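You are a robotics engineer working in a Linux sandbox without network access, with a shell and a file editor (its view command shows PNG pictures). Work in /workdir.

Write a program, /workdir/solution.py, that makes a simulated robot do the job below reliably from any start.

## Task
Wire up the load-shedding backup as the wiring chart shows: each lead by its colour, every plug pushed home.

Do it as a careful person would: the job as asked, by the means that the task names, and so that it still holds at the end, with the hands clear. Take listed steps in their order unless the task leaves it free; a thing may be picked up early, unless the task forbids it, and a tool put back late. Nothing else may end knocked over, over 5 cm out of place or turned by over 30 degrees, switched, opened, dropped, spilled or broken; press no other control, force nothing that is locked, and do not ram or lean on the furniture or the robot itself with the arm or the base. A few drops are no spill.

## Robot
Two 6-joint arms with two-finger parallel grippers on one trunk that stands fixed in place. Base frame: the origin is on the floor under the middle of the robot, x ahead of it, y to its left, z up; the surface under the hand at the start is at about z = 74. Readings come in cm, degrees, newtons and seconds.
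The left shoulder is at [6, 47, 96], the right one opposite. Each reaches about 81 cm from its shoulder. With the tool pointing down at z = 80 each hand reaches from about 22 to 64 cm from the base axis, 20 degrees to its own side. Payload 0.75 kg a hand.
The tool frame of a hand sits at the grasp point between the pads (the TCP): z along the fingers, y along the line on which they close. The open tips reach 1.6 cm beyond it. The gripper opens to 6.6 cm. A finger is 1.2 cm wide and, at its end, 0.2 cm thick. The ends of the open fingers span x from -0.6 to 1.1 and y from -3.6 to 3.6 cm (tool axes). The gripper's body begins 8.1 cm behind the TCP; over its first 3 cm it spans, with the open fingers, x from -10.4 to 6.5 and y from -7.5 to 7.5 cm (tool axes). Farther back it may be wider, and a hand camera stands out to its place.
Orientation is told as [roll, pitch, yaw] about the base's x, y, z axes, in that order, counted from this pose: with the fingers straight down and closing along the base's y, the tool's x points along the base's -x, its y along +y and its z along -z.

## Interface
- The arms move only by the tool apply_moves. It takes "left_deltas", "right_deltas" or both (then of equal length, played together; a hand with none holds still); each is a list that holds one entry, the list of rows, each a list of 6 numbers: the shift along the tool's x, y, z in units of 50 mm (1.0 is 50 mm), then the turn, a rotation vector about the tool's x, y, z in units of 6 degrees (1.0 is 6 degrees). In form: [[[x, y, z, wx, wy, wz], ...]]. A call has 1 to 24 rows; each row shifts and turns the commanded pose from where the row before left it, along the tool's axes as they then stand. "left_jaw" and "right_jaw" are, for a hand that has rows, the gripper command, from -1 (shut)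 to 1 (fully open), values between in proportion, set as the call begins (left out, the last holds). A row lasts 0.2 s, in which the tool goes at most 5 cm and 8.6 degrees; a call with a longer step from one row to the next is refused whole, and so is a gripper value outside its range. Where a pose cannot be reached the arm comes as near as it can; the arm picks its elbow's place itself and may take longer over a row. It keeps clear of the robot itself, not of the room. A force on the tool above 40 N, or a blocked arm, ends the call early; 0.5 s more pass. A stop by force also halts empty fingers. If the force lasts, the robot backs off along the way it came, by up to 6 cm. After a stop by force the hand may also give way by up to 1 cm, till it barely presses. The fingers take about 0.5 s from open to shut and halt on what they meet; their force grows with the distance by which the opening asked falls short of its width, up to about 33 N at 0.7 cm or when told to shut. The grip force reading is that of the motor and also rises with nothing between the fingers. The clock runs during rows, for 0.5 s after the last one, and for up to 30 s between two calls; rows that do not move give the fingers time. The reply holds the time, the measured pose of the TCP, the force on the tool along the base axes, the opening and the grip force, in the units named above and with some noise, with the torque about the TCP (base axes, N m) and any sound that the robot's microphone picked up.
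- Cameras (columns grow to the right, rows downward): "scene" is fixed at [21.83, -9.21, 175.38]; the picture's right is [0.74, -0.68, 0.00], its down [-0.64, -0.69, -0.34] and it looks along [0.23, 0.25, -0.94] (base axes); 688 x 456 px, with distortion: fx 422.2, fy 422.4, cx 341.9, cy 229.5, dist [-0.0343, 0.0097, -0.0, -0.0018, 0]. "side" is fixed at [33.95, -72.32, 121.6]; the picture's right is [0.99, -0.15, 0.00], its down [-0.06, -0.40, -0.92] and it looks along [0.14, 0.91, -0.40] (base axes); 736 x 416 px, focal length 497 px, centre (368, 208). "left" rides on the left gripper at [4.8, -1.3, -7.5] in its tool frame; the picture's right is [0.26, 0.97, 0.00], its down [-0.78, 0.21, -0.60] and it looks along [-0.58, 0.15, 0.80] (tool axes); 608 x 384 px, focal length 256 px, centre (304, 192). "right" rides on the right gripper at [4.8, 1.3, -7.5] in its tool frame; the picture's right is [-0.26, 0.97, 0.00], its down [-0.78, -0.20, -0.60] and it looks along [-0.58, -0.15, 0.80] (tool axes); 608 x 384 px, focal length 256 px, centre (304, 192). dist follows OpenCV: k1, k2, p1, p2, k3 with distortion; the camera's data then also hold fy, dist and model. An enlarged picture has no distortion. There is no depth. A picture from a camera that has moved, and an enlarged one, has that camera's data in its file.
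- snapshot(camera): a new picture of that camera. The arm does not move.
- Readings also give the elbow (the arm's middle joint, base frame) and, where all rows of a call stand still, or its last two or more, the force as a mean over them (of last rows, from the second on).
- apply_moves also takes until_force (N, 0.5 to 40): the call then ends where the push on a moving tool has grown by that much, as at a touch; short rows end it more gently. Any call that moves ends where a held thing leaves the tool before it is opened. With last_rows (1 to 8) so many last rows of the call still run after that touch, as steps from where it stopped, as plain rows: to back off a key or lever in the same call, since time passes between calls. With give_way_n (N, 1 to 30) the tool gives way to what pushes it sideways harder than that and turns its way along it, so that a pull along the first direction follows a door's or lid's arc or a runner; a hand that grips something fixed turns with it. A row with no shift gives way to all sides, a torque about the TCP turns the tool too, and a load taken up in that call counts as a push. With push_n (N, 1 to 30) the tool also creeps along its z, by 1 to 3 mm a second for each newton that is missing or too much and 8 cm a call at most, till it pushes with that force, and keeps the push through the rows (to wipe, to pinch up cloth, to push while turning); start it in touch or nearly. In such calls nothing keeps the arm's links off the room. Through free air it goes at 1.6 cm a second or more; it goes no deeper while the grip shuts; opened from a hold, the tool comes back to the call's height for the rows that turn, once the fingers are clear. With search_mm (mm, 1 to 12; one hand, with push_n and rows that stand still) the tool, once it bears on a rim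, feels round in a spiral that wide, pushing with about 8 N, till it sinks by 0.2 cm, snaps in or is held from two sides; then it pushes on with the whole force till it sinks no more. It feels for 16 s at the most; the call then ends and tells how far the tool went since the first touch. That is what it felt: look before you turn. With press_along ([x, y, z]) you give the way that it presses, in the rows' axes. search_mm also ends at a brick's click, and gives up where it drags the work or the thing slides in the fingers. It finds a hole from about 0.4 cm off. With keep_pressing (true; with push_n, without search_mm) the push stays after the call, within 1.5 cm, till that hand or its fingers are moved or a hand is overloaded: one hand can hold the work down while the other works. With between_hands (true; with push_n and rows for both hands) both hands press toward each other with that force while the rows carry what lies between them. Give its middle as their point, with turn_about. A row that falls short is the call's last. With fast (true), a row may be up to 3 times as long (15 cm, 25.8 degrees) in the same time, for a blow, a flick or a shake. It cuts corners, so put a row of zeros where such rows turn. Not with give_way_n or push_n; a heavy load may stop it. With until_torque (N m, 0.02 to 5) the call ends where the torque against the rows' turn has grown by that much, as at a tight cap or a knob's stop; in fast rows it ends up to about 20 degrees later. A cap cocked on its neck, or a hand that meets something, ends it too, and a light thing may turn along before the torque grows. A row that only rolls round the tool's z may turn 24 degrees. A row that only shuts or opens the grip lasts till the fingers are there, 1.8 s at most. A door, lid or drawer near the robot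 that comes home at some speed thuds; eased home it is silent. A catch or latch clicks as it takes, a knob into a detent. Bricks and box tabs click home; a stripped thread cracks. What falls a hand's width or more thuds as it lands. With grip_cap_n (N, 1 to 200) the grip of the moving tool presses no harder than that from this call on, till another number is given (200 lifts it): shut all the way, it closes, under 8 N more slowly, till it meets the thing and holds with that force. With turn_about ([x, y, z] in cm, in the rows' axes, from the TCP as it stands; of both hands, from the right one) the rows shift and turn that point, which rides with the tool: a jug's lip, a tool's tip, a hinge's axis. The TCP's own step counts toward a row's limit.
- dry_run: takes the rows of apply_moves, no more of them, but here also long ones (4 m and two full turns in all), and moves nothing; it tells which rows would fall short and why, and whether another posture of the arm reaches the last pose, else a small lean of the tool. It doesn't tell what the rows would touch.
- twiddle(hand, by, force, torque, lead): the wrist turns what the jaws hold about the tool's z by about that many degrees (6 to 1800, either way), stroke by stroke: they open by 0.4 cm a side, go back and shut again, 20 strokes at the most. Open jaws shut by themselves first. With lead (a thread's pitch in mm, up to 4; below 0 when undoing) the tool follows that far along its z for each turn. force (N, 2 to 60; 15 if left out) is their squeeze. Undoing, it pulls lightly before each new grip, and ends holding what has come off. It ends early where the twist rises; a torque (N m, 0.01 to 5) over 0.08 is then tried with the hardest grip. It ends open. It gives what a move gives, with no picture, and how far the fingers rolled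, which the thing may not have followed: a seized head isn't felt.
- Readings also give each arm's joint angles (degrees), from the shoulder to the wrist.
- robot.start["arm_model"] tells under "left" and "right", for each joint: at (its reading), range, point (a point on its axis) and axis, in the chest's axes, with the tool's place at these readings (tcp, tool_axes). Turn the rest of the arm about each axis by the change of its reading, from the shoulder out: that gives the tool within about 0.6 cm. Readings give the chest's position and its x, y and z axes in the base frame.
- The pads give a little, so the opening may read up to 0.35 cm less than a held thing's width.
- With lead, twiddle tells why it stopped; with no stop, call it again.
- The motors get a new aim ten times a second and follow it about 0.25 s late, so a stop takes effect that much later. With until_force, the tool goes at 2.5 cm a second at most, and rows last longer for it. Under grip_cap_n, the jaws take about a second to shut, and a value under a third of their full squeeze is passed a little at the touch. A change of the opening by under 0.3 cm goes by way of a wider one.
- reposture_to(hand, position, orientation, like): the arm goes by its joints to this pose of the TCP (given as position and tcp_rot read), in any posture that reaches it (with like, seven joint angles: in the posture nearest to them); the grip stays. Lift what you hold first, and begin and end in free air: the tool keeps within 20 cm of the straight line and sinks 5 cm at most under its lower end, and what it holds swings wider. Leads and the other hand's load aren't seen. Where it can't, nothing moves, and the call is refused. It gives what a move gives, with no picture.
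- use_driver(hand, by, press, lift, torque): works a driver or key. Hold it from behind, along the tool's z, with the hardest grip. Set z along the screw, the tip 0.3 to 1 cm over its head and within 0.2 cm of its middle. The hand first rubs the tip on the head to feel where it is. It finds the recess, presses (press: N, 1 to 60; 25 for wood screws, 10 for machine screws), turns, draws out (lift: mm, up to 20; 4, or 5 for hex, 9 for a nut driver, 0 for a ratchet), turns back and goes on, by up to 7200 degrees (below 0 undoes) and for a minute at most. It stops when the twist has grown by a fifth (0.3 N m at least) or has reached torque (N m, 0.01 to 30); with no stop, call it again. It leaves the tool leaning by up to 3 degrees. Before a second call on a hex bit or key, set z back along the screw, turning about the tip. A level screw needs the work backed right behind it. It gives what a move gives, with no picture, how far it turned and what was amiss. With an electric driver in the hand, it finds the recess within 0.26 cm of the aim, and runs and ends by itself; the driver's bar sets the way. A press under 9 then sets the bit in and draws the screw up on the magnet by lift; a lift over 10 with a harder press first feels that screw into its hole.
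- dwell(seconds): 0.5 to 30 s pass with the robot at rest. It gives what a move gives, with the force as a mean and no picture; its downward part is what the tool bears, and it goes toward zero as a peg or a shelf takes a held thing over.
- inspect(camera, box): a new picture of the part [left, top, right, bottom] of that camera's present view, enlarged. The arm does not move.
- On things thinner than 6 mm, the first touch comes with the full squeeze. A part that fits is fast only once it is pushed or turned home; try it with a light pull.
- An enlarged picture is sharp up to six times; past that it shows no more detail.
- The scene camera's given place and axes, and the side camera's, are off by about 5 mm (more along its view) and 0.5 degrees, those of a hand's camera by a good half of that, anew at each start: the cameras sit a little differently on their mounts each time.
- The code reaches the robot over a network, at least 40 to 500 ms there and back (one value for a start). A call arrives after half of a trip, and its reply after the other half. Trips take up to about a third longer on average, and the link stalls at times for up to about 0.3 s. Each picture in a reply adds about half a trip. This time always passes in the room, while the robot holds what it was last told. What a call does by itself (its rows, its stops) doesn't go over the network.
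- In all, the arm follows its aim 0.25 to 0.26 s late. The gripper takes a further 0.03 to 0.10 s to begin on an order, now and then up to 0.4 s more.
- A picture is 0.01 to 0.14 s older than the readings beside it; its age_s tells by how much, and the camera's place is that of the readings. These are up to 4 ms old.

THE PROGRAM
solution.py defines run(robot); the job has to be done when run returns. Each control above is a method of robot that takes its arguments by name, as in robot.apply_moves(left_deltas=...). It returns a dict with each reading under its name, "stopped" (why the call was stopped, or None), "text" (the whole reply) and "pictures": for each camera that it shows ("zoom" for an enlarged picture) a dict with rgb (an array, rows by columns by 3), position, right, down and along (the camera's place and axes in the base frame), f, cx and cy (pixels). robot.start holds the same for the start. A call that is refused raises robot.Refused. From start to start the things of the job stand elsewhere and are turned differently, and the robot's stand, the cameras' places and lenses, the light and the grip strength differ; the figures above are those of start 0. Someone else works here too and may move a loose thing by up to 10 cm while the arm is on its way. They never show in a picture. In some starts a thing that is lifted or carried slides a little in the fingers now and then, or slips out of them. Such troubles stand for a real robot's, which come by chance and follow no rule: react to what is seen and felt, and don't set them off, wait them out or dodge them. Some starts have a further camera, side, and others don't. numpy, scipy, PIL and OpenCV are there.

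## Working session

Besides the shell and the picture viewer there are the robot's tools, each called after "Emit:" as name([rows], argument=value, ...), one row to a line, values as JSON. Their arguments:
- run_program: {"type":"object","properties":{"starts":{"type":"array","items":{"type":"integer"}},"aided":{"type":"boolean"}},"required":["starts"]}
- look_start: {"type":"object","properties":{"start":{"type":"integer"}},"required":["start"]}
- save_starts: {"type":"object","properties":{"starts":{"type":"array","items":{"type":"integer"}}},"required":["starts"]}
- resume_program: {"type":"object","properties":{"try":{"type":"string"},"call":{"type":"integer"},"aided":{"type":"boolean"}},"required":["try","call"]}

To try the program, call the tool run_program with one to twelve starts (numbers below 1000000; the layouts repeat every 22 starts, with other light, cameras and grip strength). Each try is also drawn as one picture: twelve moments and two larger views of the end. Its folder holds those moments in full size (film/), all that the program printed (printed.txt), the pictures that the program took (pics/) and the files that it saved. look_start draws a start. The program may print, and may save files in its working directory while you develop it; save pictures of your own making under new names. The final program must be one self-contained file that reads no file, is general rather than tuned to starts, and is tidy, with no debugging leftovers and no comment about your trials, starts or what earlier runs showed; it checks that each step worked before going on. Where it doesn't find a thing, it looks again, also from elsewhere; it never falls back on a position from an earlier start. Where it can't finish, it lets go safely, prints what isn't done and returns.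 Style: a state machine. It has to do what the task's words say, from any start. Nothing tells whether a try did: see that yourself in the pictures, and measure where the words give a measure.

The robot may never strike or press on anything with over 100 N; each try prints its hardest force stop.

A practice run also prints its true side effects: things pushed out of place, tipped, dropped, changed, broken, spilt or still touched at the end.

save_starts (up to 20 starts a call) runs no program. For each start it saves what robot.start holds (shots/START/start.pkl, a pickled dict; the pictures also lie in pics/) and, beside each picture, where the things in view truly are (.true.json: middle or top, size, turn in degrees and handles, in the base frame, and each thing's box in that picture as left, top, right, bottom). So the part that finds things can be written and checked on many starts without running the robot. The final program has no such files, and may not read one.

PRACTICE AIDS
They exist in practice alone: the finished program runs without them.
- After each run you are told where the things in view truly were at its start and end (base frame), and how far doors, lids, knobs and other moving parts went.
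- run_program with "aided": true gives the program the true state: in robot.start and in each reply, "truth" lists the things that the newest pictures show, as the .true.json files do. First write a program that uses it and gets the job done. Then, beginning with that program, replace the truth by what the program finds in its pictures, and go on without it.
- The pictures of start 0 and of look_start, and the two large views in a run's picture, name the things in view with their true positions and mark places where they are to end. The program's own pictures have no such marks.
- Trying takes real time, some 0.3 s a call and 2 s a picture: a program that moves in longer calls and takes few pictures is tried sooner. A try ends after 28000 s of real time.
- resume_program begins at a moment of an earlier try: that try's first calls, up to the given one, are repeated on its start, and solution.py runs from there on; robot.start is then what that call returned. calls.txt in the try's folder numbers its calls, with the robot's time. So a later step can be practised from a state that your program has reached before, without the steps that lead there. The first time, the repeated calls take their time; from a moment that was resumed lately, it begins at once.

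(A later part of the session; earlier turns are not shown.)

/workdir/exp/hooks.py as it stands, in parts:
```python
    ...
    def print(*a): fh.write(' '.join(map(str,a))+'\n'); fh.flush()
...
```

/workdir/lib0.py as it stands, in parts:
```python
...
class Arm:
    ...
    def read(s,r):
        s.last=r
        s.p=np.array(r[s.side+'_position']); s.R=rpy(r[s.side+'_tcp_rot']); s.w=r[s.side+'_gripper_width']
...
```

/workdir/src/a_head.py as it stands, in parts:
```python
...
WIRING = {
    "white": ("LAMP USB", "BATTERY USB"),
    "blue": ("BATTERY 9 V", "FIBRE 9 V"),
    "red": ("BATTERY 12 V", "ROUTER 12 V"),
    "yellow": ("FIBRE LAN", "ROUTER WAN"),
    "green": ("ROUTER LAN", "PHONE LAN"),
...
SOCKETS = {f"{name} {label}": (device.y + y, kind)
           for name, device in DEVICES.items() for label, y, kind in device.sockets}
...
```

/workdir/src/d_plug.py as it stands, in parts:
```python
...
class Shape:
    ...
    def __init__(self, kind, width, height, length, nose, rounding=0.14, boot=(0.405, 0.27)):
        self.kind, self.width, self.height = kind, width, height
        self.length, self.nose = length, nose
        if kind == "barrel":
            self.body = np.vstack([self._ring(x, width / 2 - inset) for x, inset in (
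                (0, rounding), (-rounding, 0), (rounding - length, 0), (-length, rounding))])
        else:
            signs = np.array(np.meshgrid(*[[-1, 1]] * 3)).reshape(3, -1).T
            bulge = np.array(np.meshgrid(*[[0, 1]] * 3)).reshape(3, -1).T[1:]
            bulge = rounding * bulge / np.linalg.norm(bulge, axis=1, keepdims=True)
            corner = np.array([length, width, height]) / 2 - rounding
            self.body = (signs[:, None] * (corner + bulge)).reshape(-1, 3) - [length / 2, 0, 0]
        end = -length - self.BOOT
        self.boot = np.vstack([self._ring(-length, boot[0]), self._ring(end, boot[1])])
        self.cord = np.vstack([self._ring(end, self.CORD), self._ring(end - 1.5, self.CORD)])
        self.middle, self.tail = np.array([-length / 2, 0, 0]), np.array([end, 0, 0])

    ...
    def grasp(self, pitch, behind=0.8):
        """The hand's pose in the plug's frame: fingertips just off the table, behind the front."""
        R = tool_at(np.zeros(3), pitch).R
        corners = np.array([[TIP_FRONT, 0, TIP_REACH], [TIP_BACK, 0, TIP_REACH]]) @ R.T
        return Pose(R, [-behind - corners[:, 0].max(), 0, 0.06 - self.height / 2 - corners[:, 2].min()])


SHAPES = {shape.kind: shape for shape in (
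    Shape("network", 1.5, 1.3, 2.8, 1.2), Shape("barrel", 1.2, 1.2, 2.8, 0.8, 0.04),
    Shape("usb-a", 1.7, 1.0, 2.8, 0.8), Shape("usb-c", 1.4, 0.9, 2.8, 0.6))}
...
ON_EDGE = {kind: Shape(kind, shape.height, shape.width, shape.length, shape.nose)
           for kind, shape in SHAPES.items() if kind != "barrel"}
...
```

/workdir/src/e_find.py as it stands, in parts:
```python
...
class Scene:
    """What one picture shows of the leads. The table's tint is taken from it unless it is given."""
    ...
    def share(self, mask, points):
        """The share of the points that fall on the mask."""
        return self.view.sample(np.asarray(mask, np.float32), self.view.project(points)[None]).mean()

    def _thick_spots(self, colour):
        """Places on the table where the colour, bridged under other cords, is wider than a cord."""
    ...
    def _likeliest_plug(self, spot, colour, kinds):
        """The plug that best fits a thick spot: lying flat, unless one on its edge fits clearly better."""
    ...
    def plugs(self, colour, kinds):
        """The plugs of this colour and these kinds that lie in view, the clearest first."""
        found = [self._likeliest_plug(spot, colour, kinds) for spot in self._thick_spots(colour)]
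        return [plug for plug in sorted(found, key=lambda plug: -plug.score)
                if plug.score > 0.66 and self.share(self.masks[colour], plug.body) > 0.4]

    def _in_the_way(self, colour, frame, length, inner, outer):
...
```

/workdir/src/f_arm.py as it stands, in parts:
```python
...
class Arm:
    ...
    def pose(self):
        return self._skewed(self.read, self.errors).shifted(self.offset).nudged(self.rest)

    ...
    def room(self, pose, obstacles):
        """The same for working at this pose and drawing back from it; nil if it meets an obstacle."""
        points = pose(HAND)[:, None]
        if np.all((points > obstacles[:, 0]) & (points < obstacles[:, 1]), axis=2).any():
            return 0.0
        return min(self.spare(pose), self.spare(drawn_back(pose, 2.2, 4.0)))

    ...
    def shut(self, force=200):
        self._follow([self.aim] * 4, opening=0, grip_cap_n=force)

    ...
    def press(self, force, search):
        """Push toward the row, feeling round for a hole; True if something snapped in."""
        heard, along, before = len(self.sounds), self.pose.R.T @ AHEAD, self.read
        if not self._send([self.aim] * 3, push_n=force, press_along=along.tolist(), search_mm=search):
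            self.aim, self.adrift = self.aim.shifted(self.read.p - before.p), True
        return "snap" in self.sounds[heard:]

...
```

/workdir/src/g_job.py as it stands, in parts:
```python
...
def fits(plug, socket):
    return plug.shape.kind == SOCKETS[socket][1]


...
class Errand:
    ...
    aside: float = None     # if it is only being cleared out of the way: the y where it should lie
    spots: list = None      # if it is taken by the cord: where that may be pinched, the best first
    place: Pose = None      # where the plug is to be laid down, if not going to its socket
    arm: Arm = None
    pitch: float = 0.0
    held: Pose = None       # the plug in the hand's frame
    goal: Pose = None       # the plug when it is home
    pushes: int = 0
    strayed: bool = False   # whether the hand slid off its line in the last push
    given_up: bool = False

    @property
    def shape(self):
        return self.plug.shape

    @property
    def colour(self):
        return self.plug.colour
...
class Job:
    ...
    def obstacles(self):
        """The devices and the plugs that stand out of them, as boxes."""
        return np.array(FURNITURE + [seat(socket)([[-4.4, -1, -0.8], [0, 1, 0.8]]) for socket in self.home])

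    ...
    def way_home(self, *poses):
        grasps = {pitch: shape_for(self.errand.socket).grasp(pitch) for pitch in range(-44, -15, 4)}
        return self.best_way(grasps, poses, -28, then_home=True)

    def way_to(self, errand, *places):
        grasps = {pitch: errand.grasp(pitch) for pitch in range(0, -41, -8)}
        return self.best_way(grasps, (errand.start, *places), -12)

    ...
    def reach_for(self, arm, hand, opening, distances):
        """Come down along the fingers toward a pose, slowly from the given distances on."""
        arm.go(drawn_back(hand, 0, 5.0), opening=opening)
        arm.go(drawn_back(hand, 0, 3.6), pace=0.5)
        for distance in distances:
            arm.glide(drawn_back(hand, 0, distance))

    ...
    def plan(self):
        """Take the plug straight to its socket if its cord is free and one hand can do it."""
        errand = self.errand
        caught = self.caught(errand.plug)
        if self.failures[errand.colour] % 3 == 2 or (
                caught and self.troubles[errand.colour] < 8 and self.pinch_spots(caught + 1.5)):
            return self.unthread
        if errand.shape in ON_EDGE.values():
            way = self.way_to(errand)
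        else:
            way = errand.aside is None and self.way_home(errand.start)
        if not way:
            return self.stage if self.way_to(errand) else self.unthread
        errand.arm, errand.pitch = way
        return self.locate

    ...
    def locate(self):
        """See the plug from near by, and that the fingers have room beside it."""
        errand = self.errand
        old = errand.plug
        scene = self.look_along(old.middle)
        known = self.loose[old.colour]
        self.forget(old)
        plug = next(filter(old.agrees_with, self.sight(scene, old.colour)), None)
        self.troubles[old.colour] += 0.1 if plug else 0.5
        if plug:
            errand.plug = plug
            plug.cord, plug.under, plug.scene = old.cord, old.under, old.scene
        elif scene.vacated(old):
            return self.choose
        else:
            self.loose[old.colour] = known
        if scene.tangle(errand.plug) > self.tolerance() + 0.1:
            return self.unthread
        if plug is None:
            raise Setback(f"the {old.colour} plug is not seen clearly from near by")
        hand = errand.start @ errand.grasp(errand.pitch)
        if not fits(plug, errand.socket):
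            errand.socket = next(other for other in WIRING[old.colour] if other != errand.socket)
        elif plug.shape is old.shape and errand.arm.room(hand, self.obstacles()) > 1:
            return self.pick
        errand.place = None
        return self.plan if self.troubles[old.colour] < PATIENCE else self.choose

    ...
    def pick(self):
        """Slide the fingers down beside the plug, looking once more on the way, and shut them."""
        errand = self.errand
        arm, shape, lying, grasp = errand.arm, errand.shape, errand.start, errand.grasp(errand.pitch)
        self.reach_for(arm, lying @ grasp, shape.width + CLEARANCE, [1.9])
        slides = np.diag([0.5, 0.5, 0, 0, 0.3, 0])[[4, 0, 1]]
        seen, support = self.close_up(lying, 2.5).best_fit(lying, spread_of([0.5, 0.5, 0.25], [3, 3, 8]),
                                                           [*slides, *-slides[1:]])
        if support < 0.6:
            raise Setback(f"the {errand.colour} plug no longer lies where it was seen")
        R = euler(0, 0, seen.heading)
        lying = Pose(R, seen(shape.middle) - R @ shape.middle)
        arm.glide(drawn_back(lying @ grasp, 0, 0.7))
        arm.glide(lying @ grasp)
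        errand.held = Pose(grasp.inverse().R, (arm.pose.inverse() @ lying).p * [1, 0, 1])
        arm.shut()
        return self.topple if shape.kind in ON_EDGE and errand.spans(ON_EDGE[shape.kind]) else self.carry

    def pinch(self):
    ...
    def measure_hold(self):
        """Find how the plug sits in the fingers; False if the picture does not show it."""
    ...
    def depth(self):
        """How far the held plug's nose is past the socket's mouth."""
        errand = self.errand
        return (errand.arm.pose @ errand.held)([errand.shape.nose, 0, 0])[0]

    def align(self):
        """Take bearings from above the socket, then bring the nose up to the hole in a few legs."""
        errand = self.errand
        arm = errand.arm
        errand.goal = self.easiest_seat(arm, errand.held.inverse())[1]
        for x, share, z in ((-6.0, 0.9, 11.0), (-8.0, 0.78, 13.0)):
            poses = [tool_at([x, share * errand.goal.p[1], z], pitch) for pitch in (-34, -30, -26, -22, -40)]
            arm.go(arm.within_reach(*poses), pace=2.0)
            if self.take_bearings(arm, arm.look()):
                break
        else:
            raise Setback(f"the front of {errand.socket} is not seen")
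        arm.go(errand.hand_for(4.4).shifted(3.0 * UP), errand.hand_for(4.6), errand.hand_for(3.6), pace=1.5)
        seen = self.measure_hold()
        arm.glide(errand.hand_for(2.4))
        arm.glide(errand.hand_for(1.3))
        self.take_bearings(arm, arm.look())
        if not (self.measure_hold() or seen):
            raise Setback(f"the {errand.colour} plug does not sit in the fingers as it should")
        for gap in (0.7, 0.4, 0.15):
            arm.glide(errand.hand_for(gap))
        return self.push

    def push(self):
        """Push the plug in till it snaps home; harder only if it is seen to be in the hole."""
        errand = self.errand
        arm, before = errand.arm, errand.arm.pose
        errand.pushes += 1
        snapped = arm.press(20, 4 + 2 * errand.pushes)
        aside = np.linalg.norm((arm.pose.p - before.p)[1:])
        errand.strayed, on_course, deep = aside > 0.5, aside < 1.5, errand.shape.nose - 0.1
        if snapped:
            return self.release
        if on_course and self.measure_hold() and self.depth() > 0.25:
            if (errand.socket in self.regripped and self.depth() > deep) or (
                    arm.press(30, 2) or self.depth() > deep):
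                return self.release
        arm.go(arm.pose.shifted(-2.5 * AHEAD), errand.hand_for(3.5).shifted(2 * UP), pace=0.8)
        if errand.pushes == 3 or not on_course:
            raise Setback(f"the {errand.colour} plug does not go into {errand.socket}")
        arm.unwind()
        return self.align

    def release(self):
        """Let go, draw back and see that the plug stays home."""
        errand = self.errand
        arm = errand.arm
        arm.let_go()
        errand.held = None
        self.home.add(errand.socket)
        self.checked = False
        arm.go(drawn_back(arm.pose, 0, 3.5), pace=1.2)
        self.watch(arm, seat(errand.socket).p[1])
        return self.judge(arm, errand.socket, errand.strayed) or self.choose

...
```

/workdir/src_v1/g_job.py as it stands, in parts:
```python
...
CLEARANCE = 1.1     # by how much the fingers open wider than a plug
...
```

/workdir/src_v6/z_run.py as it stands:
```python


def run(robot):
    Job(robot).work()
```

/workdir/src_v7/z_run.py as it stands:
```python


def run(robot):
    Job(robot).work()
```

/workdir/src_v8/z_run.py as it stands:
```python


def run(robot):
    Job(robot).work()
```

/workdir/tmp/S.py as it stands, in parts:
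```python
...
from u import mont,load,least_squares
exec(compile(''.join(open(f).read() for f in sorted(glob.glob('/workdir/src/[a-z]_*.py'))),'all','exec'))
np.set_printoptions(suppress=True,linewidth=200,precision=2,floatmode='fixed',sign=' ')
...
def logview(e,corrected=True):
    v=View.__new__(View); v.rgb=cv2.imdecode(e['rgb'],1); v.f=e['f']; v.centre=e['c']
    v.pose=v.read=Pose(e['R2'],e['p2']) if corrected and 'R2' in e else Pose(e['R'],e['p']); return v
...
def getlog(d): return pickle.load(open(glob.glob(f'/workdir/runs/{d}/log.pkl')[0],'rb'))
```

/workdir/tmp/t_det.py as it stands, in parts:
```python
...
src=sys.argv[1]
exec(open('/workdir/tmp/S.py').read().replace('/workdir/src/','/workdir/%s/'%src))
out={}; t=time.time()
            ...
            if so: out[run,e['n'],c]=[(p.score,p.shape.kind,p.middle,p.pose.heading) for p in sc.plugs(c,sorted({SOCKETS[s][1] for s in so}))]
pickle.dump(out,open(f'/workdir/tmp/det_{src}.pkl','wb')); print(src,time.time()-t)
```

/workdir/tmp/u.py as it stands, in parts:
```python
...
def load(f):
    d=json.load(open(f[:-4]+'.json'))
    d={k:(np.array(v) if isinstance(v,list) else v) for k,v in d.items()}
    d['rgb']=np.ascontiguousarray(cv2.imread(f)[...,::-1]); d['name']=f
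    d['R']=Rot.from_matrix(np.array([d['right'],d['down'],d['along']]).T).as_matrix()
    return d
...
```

```bash
cd /workdir && cat > tmp/ed.py <<'E'
def edit(p,pairs):
    s=open(p).read()
    for a,b in pairs:
        assert s.count(a)==1,(p,s.count(a),a)
        s=s.replace(a,b)
    open(p,'w').write(s)
E
python3 - <<'E'
import sys; sys.path.insert(0,'tmp')
from ed import edit
edit('src/g_job.py',[
('''    strayed: bool = False   # whether the hand slid off its line in the last push
''','''    doubted: bool = False   # whether the last push was anything but a straight one that snapped
'''),
('''        errand.strayed, on_course, deep = aside > 0.5, aside < 1.5, errand.shape.nose - 0.1
        if snapped:
            return self.release
        if on_course and self.measure_hold() and self.depth() > 0.25:
            if (errand.socket in self.regripped and self.depth() > deep) or (
                    arm.press(30, 2) or self.depth() > deep):
                return self.release
''','''        errand.doubted, on_course = aside > 0.5 or not snapped, aside < 1.5
        if snapped:
            return self.release
        if on_course and self.measure_hold() and self.depth() > 0.25:
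            if self.bottomed() or arm.press(30, 2) or self.bottomed():
                return self.release
'''),
('''    def align(self):''','''    def bottomed(self):
        return self.depth() > self.errand.shape.nose - 0.1

    def align(self):'''),
('errand.socket, errand.strayed)','errand.socket, errand.doubted)'),
])
E
./build.sh
cat > tmp/t_det2.py <<'E'
import sys,glob,pickle,time
src=sys.argv[1]
exec(open('/workdir/tmp/S.py').read().replace('/workdir/src/','/workdir/%s/'%src))
out={}; t=time.time()
for run in ("030_start127","030_start110","028_start24","028_start31"):
    for e in getlog(run):
        if e['state'] not in('top','locate') or (e['state']=='locate' and abs(e['f']-256*1.4)>30): continue
        sc=Scene(logview(e))
        for c in WIRING:
            so=[s for s in WIRING[c] if s not in e['home']]
            if so: out[run,e['n'],c]=[(p.score,p.shape.kind+('!' if p.shape.height>p.shape.width else ''),p.middle,p.pose.heading) for p in sc.plugs(c,sorted({SOCKETS[s][1] for s in so}))]
pickle.dump(out,open(f'/workdir/tmp/det_{src}.pkl','wb')); print(src,time.time()-t)
E
(python3 tmp/t_det2.py src & python3 tmp/t_det2.py src_v8; wait)
python3 - <<'E'
import pickle,numpy as np
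a,b=(pickle.load(open(f'/workdir/tmp/det_{s}.pkl','rb')) for s in('src_v8','src'))
f=lambda L:' '.join('%.2f %s (%.1f %.1f) h%.0f;'%(s,k,m[0],m[1],h) for s,k,m,h in L)
print(len(a))
for k in a:
    if f(a[k])!=f(b[k]): print(k,f(a[k]),' => ',f(b[k]))
E
```

```text
1933 solution.py
src_v8 254.7029139995575
src 428.14592003822327
966
('030_start127', 15, 'blue') 1.00 barrel (-4.7 45.2) h4; 0.99 barrel (-4.3 36.0) h4;  =>  1.00 barrel (-4.7 45.2) h4; 0.99 barrel (-4.3 36.0) h4; 0.99 barrel (-4.4 36.0) h4;
('030_start127', 64, 'blue') 1.00 barrel (-4.5 35.1) h3; 1.00 barrel (-4.6 44.4) h-0; 0.99 barrel (-4.7 44.4) h-0;  =>  1.00 barrel (-4.5 35.1) h3; 1.00 barrel (-4.6 44.4) h-0; 1.00 barrel (-4.5 35.1) h3; 0.99 barrel (-4.7 44.4) h-0;
('030_start127', 76, 'blue') 0.98 barrel (-4.4 35.1) h3;  =>  0.98 barrel (-4.4 35.1) h3; 0.94 barrel (-4.4 35.1) h4;
('030_start127', 128, 'blue') 1.00 barrel (-5.0 44.5) h0; 1.00 barrel (-4.6 35.2) h2;  =>  1.00 barrel (-5.0 44.5) h0; 1.00 barrel (-4.6 35.2) h2; 0.88 barrel (-4.6 35.1) h1;
('030_start127', 243, 'white')   =>  1.00 usb-c! (-13.2 43.4) h63;
('030_start127', 246, 'white')   =>  0.96 usb-c! (-13.1 43.4) h63;
('030_start127', 247, 'white')   =>  0.81 usb-c! (-13.1 43.6) h63;
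('030_start127', 250, 'white') 0.85 usb-c (-12.9 43.5) h63;  =>  1.00 usb-c! (-13.0 43.4) h63;
('030_start127', 255, 'white')   =>  0.86 usb-c! (-8.4 37.4) h47;
('030_start127', 258, 'white') 0.85 usb-c (-8.0 37.5) h47;  =>  0.95 usb-c! (-8.2 37.5) h48;
('030_start127', 259, 'white')   =>  1.00 usb-c! (-8.4 37.3) h48;
('030_start127', 262, 'white')   =>  0.91 usb-c! (-8.1 37.3) h48;
('030_start127', 267, 'white')   =>  0.82 usb-c! (-13.1 42.6) h56;
('030_start127', 270, 'white')   =>  0.89 usb-c! (-12.9 42.5) h56;
('030_start127', 271, 'white')   =>  1.00 usb-c! (-13.1 42.5) h56;
('030_start127', 274, 'white')   =>  0.91 usb-c! (-12.8 42.5) h56;
('030_start127', 278, 'white')   =>  0.98 usb-c! (-8.7 37.8) h41;
('030_start110', 15, 'white') 0.84 usb-a (-10.3 10.9) h16; 0.83 usb-a (-14.4 19.6) h11;  =>  0.97 usb-c! (-14.4 19.6) h12; 0.84 usb-a (-10.3 10.9) h16;
('030_start110', 18, 'blue') 1.00 barrel (-10.9 34.8) h8;  =>  1.00 barrel (-10.9 34.8) h8; 0.87 barrel (-11.1 34.8) h7;
('030_start110', 23, 'white') 0.93 usb-c (-9.0 51.4) h32;  =>  0.93 usb-c (-9.0 51.4) h32; 0.90 usb-c (-9.0 51.4) h32;
('030_start110', 23, 'blue') 0.97 barrel (-10.9 34.8) h8;  =>  0.97 barrel (-10.9 34.8) h8; 0.96 barrel (-10.9 34.8) h8;
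('030_start110', 39, 'white') 0.96 usb-c (-10.9 49.0) h64; 0.94 usb-a (-9.3 39.0) h-28;  =>  0.96 usb-c (-10.9 49.0) h64; 0.94 usb-a (-9.3 39.0) h-28; 0.90 usb-c (-10.9 49.0) h64;
('030_start110', 50, 'white') 0.93 usb-c (-9.3 60.4) h50; 0.74 usb-a (-12.3 38.6) h-73;  =>  0.93 usb-c (-9.3 60.4) h50; 0.86 usb-c (-9.3 60.3) h-130; 0.81 usb-a! (-12.4 38.9) h-72; 0.74 usb-a (-12.3 38.6) h-73;
('030_start110', 51, 'white') 0.69 usb-c (-12.8 37.6) h-59;  =>  0.87 usb-a! (-13.0 38.0) h-60;
('030_start110', 54, 'white') 0.93 usb-c (-9.2 59.9) h50; 0.79 usb-a (-12.2 38.5) h-70;  =>  0.93 usb-c (-9.2 59.9) h50; 0.89 usb-c (-9.3 59.8) h-130; 0.79 usb-a (-12.2 38.5) h-70;
('030_start110', 61, 'white') 0.93 usb-c (-9.3 59.9) h52; 0.90 usb-a (-13.5 38.6) h-83;  =>  0.93 usb-c (-9.3 59.9) h52; 0.90 usb-a (-13.5 38.6) h-83; 0.84 usb-c (-9.4 59.8) h52;
('030_start110', 61, 'blue') 1.00 barrel (-10.8 34.6) h8;  =>  1.00 barrel (-10.8 34.6) h8; 0.94 barrel (-10.9 34.6) h7;
('030_start110', 93, 'yellow') 1.00 network (-11.0 -15.5) h6; 0.96 network (-10.0 -24.7) h6;  =>  1.00 network (-11.0 -15.5) h6; 0.97 network (-10.0 -24.7) h6; 0.96 network (-10.0 -24.7) h6;
('030_start110', 104, 'blue') 1.00 barrel (-10.0 25.9) h3; 1.00 barrel (-11.2 34.7) h8;  =>  1.00 barrel (-10.0 25.9) h3; 1.00 barrel (-11.2 34.7) h8; 0.85 barrel (-10.2 25.8) h2;
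('030_start110', 228, 'red') 0.94 barrel (-12.5 -5.7) h-46;  =>  0.94 barrel (-12.5 -5.7) h-46; 0.75 barrel (-12.7 -5.5) h134;
('030_start110', 263, 'white') 0.96 usb-a (-9.9 47.3) h-34; 0.86 usb-c (-10.0 57.8) h-121;  =>  0.96 usb-a (-9.9 47.3) h-34; 0.86 usb-c (-10.0 57.8) h-121; 0.76 usb-c (-10.0 57.8) h-121;
('030_start110', 293, 'red') 0.77 barrel (-21.9 8.4) h34;  =>  0.77 barrel (-21.9 8.4) h34; 0.76 barrel (-22.0 8.3) h33;
('028_start24', 16, 'white') 0.99 usb-a (-7.8 23.7) h18; 0.99 usb-c (-10.1 33.1) h21;  =>  1.00 usb-c (-10.1 33.1) h21; 0.99 usb-a (-7.8 23.7) h18; 0.99 usb-c (-10.1 33.1) h21;
('028_start24', 34, 'white') 0.83 usb-a (-9.4 33.0) h22;  =>  0.83 usb-a (-9.4 33.0) h22; 0.81 usb-c (-9.5 33.0) h-157;
('028_start24', 38, 'white') 0.99 usb-c (-10.1 33.2) h22; 0.95 usb-c (-7.9 23.8) h16;  =>  0.99 usb-c (-10.1 33.2) h22; 0.99 usb-c (-10.1 33.2) h21; 0.95 usb-c (-7.9 23.8) h16;
('028_start24', 57, 'white') 0.99 usb-c (-8.9 56.0) h37;  =>  0.99 usb-c (-8.9 56.0) h37; 0.78 usb-c (-9.0 55.9) h38;
('028_start24', 63, 'white') 1.00 usb-c (-9.5 55.9) h38;  =>  1.00 usb-c (-9.5 55.9) h38; 0.83 usb-c (-9.5 55.9) h38;
('028_start24', 71, 'white') 1.00 usb-c (-12.0 53.0) h56; 0.96 usb-a (-8.4 45.8) h-7;  =>  1.00 usb-c (-12.0 53.0) h56; 1.00 usb-c (-12.0 53.0) h56; 0.96 usb-a (-8.4 45.8) h-7;
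('028_start24', 118, 'green') 0.78 network (-7.5 -47.9) h-4; 0.74 network (-9.6 -39.0) h2;  =>  0.81 network (-9.7 -38.9) h2; 0.78 network (-7.5 -47.9) h-4; 0.74 network (-9.6 -39.0) h2;
('028_start24', 130, 'yellow') 0.96 network (-10.7 -29.8) h-60;  =>  0.96 network (-10.7 -29.8) h-60; 0.84 network! (-10.7 -29.8) h-61;
('028_start24', 159, 'white') 1.00 usb-c (-11.8 52.9) h56; 0.77 usb-a (-8.1 45.5) h-7;  =>  1.00 usb-c (-11.8 52.9) h56; 1.00 usb-c (-11.8 52.9) h55; 0.88 usb-a! (-8.6 45.4) h-7;
('028_start24', 192, 'white') 1.00 usb-a (-8.4 45.8) h-8; 1.00 usb-c (-11.8 53.1) h56;  =>  1.00 usb-a (-8.4 45.8) h-8; 1.00 usb-c (-11.8 53.1) h56; 0.80 usb-a (-11.8 53.1) h56;
('028_start24', 203, 'white') 1.00 usb-c (-11.0 49.6) h57;  =>  1.00 usb-c (-11.0 49.6) h57; 0.84 usb-c (-11.0 49.5) h56;
('028_start31', 45, 'yellow') 1.00 network (-5.2 -20.0) h6; 0.98 network (-4.4 -29.2) h5;  =>  1.00 network (-5.2 -20.0) h6; 0.98 network (-4.4 -29.2) h5; 0.97 network (-4.4 -29.2) h5;
('028_start31', 54, 'blue') 1.00 barrel (-13.3 28.3) h-15; 0.98 barrel (-10.5 36.3) h-20;  =>  1.00 barrel (-13.3 28.3) h-15; 0.99 barrel (-10.6 36.3) h-20; 0.98 barrel (-10.5 36.3) h-20;
```

```bash
cd /workdir && python3 - <<'E'
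import sys; sys.path.insert(0,'tmp')
from ed import edit
edit('src/d_plug.py',[('''        self.length, self.nose = length, nose
''','''        self.length, self.nose, self.on_edge = length, nose, height > width
''')])
edit('src/e_find.py',[
('''        found = [self._likeliest_plug(spot, colour, kinds) for spot in self._thick_spots(colour)]
        return [plug for plug in sorted(found, key=lambda plug: -plug.score)
                if plug.score > 0.66 and self.share(self.masks[colour], plug.body) > 0.4]
''','''        found, plugs = [self._likeliest_plug(spot, colour, kinds) for spot in self._thick_spots(colour)], []
        for plug in sorted(found, key=lambda plug: -plug.score):
            if (plug.score > 0.66 and self.share(self.masks[colour], plug.body) > 0.4
                    and all(np.linalg.norm(plug.middle - other.middle) > 1.1 for other in plugs)):
                plugs.append(plug)
        return plugs
''')])
edit('src/g_job.py',[
('''        if errand.shape in ON_EDGE.values():
            way = self.way_to(errand)
        else:
            way = errand.aside is None and self.way_home(errand.start)
''','''        way = errand.aside is None and not errand.shape.on_edge and self.way_home(errand.start)
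'''),
('''        hand = errand.start @ errand.grasp(errand.pitch)
        if not fits(plug, errand.socket):''','''        room = errand.arm.room(errand.start @ errand.grasp(errand.pitch), self.obstacles())
        if not fits(plug, errand.socket):'''),
('''        elif plug.shape is old.shape and errand.arm.room(hand, self.obstacles()) > 1:
''','''        elif room > 1 and (plug.shape.on_edge or not old.shape.on_edge):
'''),
('''        self.reach_for(arm, lying @ grasp, shape.width + CLEARANCE, [1.9])
''','''        self.reach_for(arm, lying @ grasp, SHAPES[shape.kind].width + CLEARANCE, [1.9])
'''),
('''        arm.shut()
        return self.topple if''','''        arm.shut()
        errand.plug.shape = SHAPES[shape.kind]
        return self.topple if'''),
('''        """Slide the fingers down beside the plug, looking once more on the way, and shut them."""''',
 '''        """Slide the fingers down beside the plug, looking once more on the way; feel how wide it is."""'''),
])
E
./build.sh && python3 tmp/unused.py; sed -n '/def locate(self)/,/def locate_cord/p;/def pick(self)/,/def pinch/p' src/g_job.py
timeout 550 python3 tmp/t_plan3.py 0 1 3 5 7 8 16 17 18 21
```

```text
1934 solution.py
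never read: ['_', 'run']
long []
[]
    def locate(self):
        """See the plug from near by, and that the fingers have room beside it."""
        errand = self.errand
        old = errand.plug
        scene = self.look_along(old.middle)
        known = self.loose[old.colour]
        self.forget(old)
        plug = next(filter(old.agrees_with, self.sight(scene, old.colour)), None)
        self.troubles[old.colour] += 0.1 if plug else 0.5
        if plug:
            errand.plug = plug
            plug.cord, plug.under, plug.scene = old.cord, old.under, old.scene
        elif scene.vacated(old):
            return self.choose
        else:
            self.loose[old.colour] = known
        if scene.tangle(errand.plug) > self.tolerance() + 0.1:
            return self.unthread
        if plug is None:
            raise Setback(f"the {old.colour} plug is not seen clearly from near by")
        room = errand.arm.room(errand.start @ errand.grasp(errand.pitch), self.obstacles())
        if not fits(plug, errand.socket):
            errand.socket = next(other for other in WIRING[old.colour] if other != errand.socket)
        elif room > 1 and (plug.shape.on_edge or not old.shape.on_edge):
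            return self.pick
        errand.place = None
        return self.plan if self.troubles[old.colour] < PATIENCE else self.choose

    def locate_cord(self):
    def pick(self):
        """Slide the fingers down beside the plug, looking once more on the way; feel how wide it is."""
        errand = self.errand
        arm, shape, lying, grasp = errand.arm, errand.shape, errand.start, errand.grasp(errand.pitch)
        self.reach_for(arm, lying @ grasp, SHAPES[shape.kind].width + CLEARANCE, [1.9])
        slides = np.diag([0.5, 0.5, 0, 0, 0.3, 0])[[4, 0, 1]]
        seen, support = self.close_up(lying, 2.5).best_fit(lying, spread_of([0.5, 0.5, 0.25], [3, 3, 8]),
                                                           [*slides, *-slides[1:]])
        if support < 0.6:
            raise Setback(f"the {errand.colour} plug no longer lies where it was seen")
        R = euler(0, 0, seen.heading)
        lying = Pose(R, seen(shape.middle) - R @ shape.middle)
        arm.glide(drawn_back(lying @ grasp, 0, 0.7))
        arm.glide(lying @ grasp)
        errand.held = Pose(grasp.inverse().R, (arm.pose.inverse() @ lying).p * [1, 0, 1])
        arm.shut()
        errand.plug.shape = SHAPES[shape.kind]
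        return self.topple if shape.kind in ON_EDGE and errand.spans(ON_EDGE[shape.kind]) else self.carry

    def pinch(self):
0 fy9 w w g g r(-18,8,13>-22,-7,0)l Rr Rl y(-11,-16,6>-16,-4,0)r Yl Yr Bl Bl Gr Gr Wl Wl | 6 6s
1 fy-10 w w g g Rl Rr Yr Yr b(-15,19,-11>-16,10,0)l Br Bl Gr Gr Wl Wl | 5 2s
3 fy10 w w g g Rl Rl y(-13,-29,-21>-16,-11,0)r Yl Yr Bl Bl Gr Gr Wl Wl | 5 3s
5 fy-10 w w g g Rr Rr Yr Yr b(-4,32,8>-12,8,0)l Br Bl Gr Gr Wl Wl | 5 5s
7 fy4 w w g(-14,-18,-12>-6,-54,-25)r g Rr Rl y(-6,-27,21>-6,-21,50)r Yr Yr Bl Bl Gr Gr Wl Wl | 5 2s
8 fy-11 w w g g Rl Rr Yr Yr b(-10,25,13>-12,13,25)l Br Bl Gr Gr Wl Wl | 5 3s
16 fy-1 w w g g Rl Rr Yr Yr Bl Bl Gr Gr Wl Wl | 4 1s
17 fy-11 w w g g Rl Rr Yr Yr b(-4,35,2>-12,8,0)l Br Bl Gr Gr Wl Wl | 5 6s
18 fy9 w w g(-6,-17,35>-6,-59,-25)r g Rl Rl y(-11,-30,38>-10,-6,0)r Yl Yr b(-10,32,-13>-10,26,0)l Bl Bl Gr Gr Wl Wl | 6 2s
21 fy9 w w g(-9,-18,12>-6,-52,-25)r g Rl Rl y(-8,-28,-12>-10,-10,0)r Yl Yr Bl Bl Gr Gr Wl Wl | 5 2s
```

```bash
cd /workdir && ls && cat build.sh && wc -l src/*.py && cat exp/dbg.py && cat exp/hooks.py
```

```text
__pycache__
build.sh
exp
kin.py
lib0.py
pics
runs
shots
solution.py
src
src_v1
src_v2
src_v3
src_v4
src_v5
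src_v6
src_v7
src_v8
start0
tmp
#!/bin/bash
# build.sh [extra file]
cd /workdir; cat src/[a-y]_*.py ${1:-src/z_run.py} > solution.py; python3 -m py_compile solution.py && wc -l solution.py
  104 src/a_head.py
  121 src/b_geom.py
  167 src/c_panel.py
  192 src/d_plug.py
  249 src/e_find.py
  246 src/f_arm.py
  851 src/g_job.py
    4 src/z_run.py
 1934 total

# ---- development only
import sys as _sys
_sys.path.insert(0,'/workdir/exp')
import hooks as _h
def run(robot):
    _h.run(globals(),robot)
import numpy as np, cv2, pickle, os, functools, traceback, time
from scipy.spatial.transform import Rotation
STATES='find_row survey search_sockets choose study plan unthread stage locate locate_cord pick pinch topple carry put_down align push release regrip check recover finish'.split()
def run(G,robot,tmax=2500,**kw):
    fh=open('trace.txt','w')
    def print(*a): fh.write(' '.join(map(str,a))+'\n'); fh.flush()
    G['print']=print
    np.set_printoptions(suppress=True,precision=2,linewidth=200)
    Job,Arm,Outline,Fronts,Scene=G['Job'],G['Arm'],G['Outline'],G['Fronts'],G['Scene']
    os.makedirs('dbg',exist_ok=True); st={'n':0,'state':'','calls':0,'panel':0,'sup':0}; LOG=[]
    f2=lambda a:'['+' '.join('%.2f'%v for v in a)+']'
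    f1=lambda a:'['+' '.join('%.1f'%v for v in a)+']'
    ang=lambda P:Rotation.from_matrix(P.R).as_euler('xyz',degrees=True)
    def wrap(cls,name):
        def deco(g):
            f=getattr(cls,name); setattr(cls,name,functools.wraps(f)(lambda *a,**k:g(f,*a,**k)))
        return deco
    for name in [n for n in STATES if hasattr(Job,n)]:
        def g(f,self,name=name):
            st['state']=name; e=self.errand; t=max(a.reply['time_s'] for a in self.arms)
            if t>tmax and name=='choose': print('TMAX'); return self.finish
            if name=='plan': print(f'== {e.plug.colour} -> {e.socket if e.aside is None else round(e.aside)} at',f1(e.plug.middle[:2]),'h %.0f'%e.plug.pose.heading,'t',t,'call',st['calls'],'cord %.0f'%(len(e.plug.cord)*.4),'under',sorted({(round(b),c) for b,c in e.plug.under}) or '','pic',st['n'])
            elif name in('pick','pinch'): print(' '+name,e.arm.side,e.pitch,'at',f1(e.spots[0].frame.p if e.spots else e.plug.middle),'h %.0f sc %.2f'%(e.start.heading,e.plug.score),'behind %.1f'%e.behind if e.spots else '','SHIFT to '+f1(e.place.p[:2])+' h %.0f'%e.place.heading if e.place else '','pic',st['n'])
            elif name=='carry' and (e.spots or not e.holds()): print('   width',e.arm.width)
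            elif name not in('choose','align','carry','push','release','locate','locate_cord','put_down','study','stage'): print('--',name,'t',t,'pic',st['n'])
            return f(self)
        wrap(Job,name)(g)
    def save(v): cv2.imwrite(f'dbg/{v.n:03d}.jpg',v.im,[cv2.IMWRITE_JPEG_QUALITY,85])
    @wrap(Arm,'look')
    def _(f,self,*a,**k):
        v=f(self,*a,**k); st['n']+=1; v.n=st['n']; v.im=np.ascontiguousarray(v.rgb[...,::-1]).copy()
        cv2.putText(v.im,f"{v.n} {st['state']} {self.side}",(3,378),0,.5,(255,0,255)); save(v); j=st['job']; e=j.errand
        LOG.append(dict(n=v.n,call=st['calls'],state=st['state'],side=self.side,rgb=cv2.imencode('.png',v.rgb)[1],f=v.f,c=v.centre,R=v.pose.R,p=v.pose.p,tR=self.pose.R,tp=self.pose.p,w=self.width,q=self.angles,fits=[],tint=self.table_tint,rR=v.read.R,rp=v.read.p,err=self.errors.copy(),off=self.offset.copy(),home=set(j.home),socket=e and e.socket,colour=e and e.colour))
        return v
    @wrap(Job,'take_bearings')
    def _(f,self,arm,v,*a,**k):
        p0=arm.pose; r=f(self,arm,v,*a,**k); LOG[v.n-1].update(R2=v.pose.R,p2=v.pose.p,agree=st['panel'])
        if st['state']=='align': print('   bear n%d'%st['panel'],f2(arm.pose.p-p0.p),'pic',v.n)
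        return r
    @wrap(Outline,'fit')
    def _(f,self,pose,prior,spread,*a,**k):
        P,s=f(self,pose,prior,spread,*a,**k); v=self.view
        LOG[v.n-1]['fits'].append((self.shape.kind,pose.R,pose.p,P.R,P.p,s,v.pose.R,v.pose.p))
        if s>.45 or st['state'] not in('survey','locate','study'):
            for part in (self.shape.body,self.shape.boot): cv2.polylines(v.im,[(self._hull(part,P)[1]*16).round().astype(np.int32)],True,(255,0,255),1,cv2.LINE_AA,4)
            cv2.putText(v.im,'%.2f'%s,tuple((v.project(P.p)+[15,0]).astype(int).tolist()),0,.45,(255,255,0)); save(v)
        st['sup']=s; st['fit']=P
        return P,s
    @wrap(Outline,'best_fit')
    def _(f,self,*a,**k):
        r=f(self,*a,**k); st['sup']=r[1]
        if st['state']=='pick': d=a[0].inverse()@r[0]; print('   close s%.2f'%r[1],f2(d(self.shape.middle)-self.shape.middle),f1(ang(d)),'pic',st['n'])
        return r
    fa=G['from_above']
    def from_above(views,hidden,y):
        v=fa(views,hidden,y); st['n']+=1; v.n=st['n']; v.im=np.ascontiguousarray(v.rgb[...,::-1]).copy(); j=st['job']
        cv2.putText(v.im,f"{v.n} {st['state']} y{y:.0f} t{j.active.reply['time_s']:.0f}",(3,410),0,.6,(255,0,255),2); save(v)
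        LOG.append(dict(n=v.n,call=st['calls'],state='top',side=j.active.side,rgb=cv2.imencode('.png',v.rgb)[1],f=v.f,c=v.centre,R=v.pose.R,p=v.pose.p,fits=[],home=set(j.home),y=y))
        return v
    G['from_above']=from_above
    @wrap(Scene,'covers')
    def _(f,self,plug):
        r=f(self,plug); v=self.view
        if plug.cord: cv2.polylines(v.im,[v.project([s.frame.p for s in plug.cord]).round().astype(np.int32)],False,(0,0,0),1)
        for s in plug.cord:
            if any(b==s.behind for b,_ in r): cv2.circle(v.im,tuple(v.project(s.frame.p).round().astype(int).tolist()),9,(255,255,0),1)
        save(v); return r
    @wrap(Scene,'cord_near')
    def _(f,self,colour,spot):
        r=f(self,colour,spot); v=self.view
        for s,c in ((spot,(0,0,0)),(r,(0,255,255))):
            if s: cv2.polylines(v.im,[v.project(s.frame(np.array([[-1,-1,0],[1,-1,0],[1,1,0],[-1,1,0]])*[1.2,1.3,0])).round().astype(np.int32)],True,c,1)
        save(v); print('   cord',r and (f2((spot.frame.inverse()@r.frame).p[:2]),'clutter %.2f'%self.clutter(colour,r)),'behind %.1f'%spot.behind,'pic',v.n); return r
    @wrap(Scene,'tangle')
    def _(f,self,plug,*a,**k):
        r=f(self,plug,*a,**k)
        if r>.15: print('   ENTANGLED %.2f'%r,'pic',st['n'])
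        return r
    @wrap(Fronts,'fit')
    def _(f,self,*a,**k):
        r=f(self,*a,**k); st['panel']=r[2]; return r
    @wrap(Job,'measure_hold')
    def _(f,self,*a,**k):
        e=self.errand
        try: return f(self,*a,**k)
        finally:
            d=e.shape.grasp(e.pitch)@e.held; P=e.arm.pose@e.held
            print('   hold s%.2f'%st['sup'],f2(d.p),'pitch %.0f'%ang(d)[1],'nose',f2(P([e.shape.nose,0,0])-G['seat'](e.socket).p),f1(ang(P)),'pic',st['n'])
    @wrap(Job,'gap_at')
    def _(f,self,arm,socket,*a,**k):
        r=f(self,arm,socket,*a,**k); LOG[-1]['socket']=socket; print('   gap',socket,r if r is None else '%.2f'%r,'n%d s%.2f'%(st['panel'],st['sup']),'pic',st['n']); return r
    @wrap(Arm,'press')
    def _(f,self,*a,**k):
        e=st['job'].errand; e0=self.pose.p-e.hand_for(0).p if e.held else self.pose.p; p0=self.pose.p; t0=self.reply['time_s']; r=f(self,*a,**k)
        print('   press',a,'from',f2(e0),'went',f2(self.pose.p-p0),'SNAP' if r else 'no','%.0fs'%(self.reply['time_s']-t0),'q45',self.angles[4:6],'' if r else (self.reply['stopped'] or '')[:120],[l for l in self.reply['text'].split('\n') if 'heard' in l and l.strip()!='heard: snap'] or ''); return r
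    @wrap(Arm,'_send')
    def _(f,self,aims,*a,**k):
        n=len(self.sounds); r=f(self,aims,*a,**k); st['calls']+=(len(aims)+23)//24
        if self.sounds[n:] and 'push_n' not in k: print('   !!',st['state'],self.sounds[n:],'call',st['calls'])
        return r
    @wrap(Arm,'_follow')
    def _(f,self,aims,*a,**k):
        bad=True
        try:
            r=f(self,aims,*a,**k); m=aims[-1].minus(self.read); bad=np.linalg.norm(m[:3])>3.6 or np.linalg.norm(m[3:])>.14; return r
        finally:
            if bad: print('   miss',st['state'],f2(aims[-1].minus(self.read)),'at',f1(self.pose.p),'rows',len(aims),'call',st['calls'],'q',self.angles,'|',' '.join(l for l in self.reply['text'].split('\n') if not l.startswith(('left','right','chest','time_s')))[:300])
    @wrap(Arm,'unwind')
    def _(f,self):
        r=self.reply; p=self.read; f(self)
        if r is not self.reply: st['calls']+=1; print('   unwound',f2(self.read.minus(p)),'lag',f2(self.aim.minus(self.read)),'%.1fs'%(self.reply['time_s']-r['time_s']),self.reply['stopped'])
    @wrap(Arm,'_picture')
    def _(f,self,*a,**k):
        st['calls']+=1; return f(self,*a,**k)
    st['job']=j=Job(robot); t0=time.process_time()
    try: j.work()
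    except Exception: print(traceback.format_exc()[-1200:])
    finally: print('END t',max(a.reply['time_s'] for a in j.arms),'pics',st['n'],'cpu %.0f'%(time.process_time()-t0),'home',len(j.home)); pickle.dump(LOG,open('log.pkl','wb'))
```

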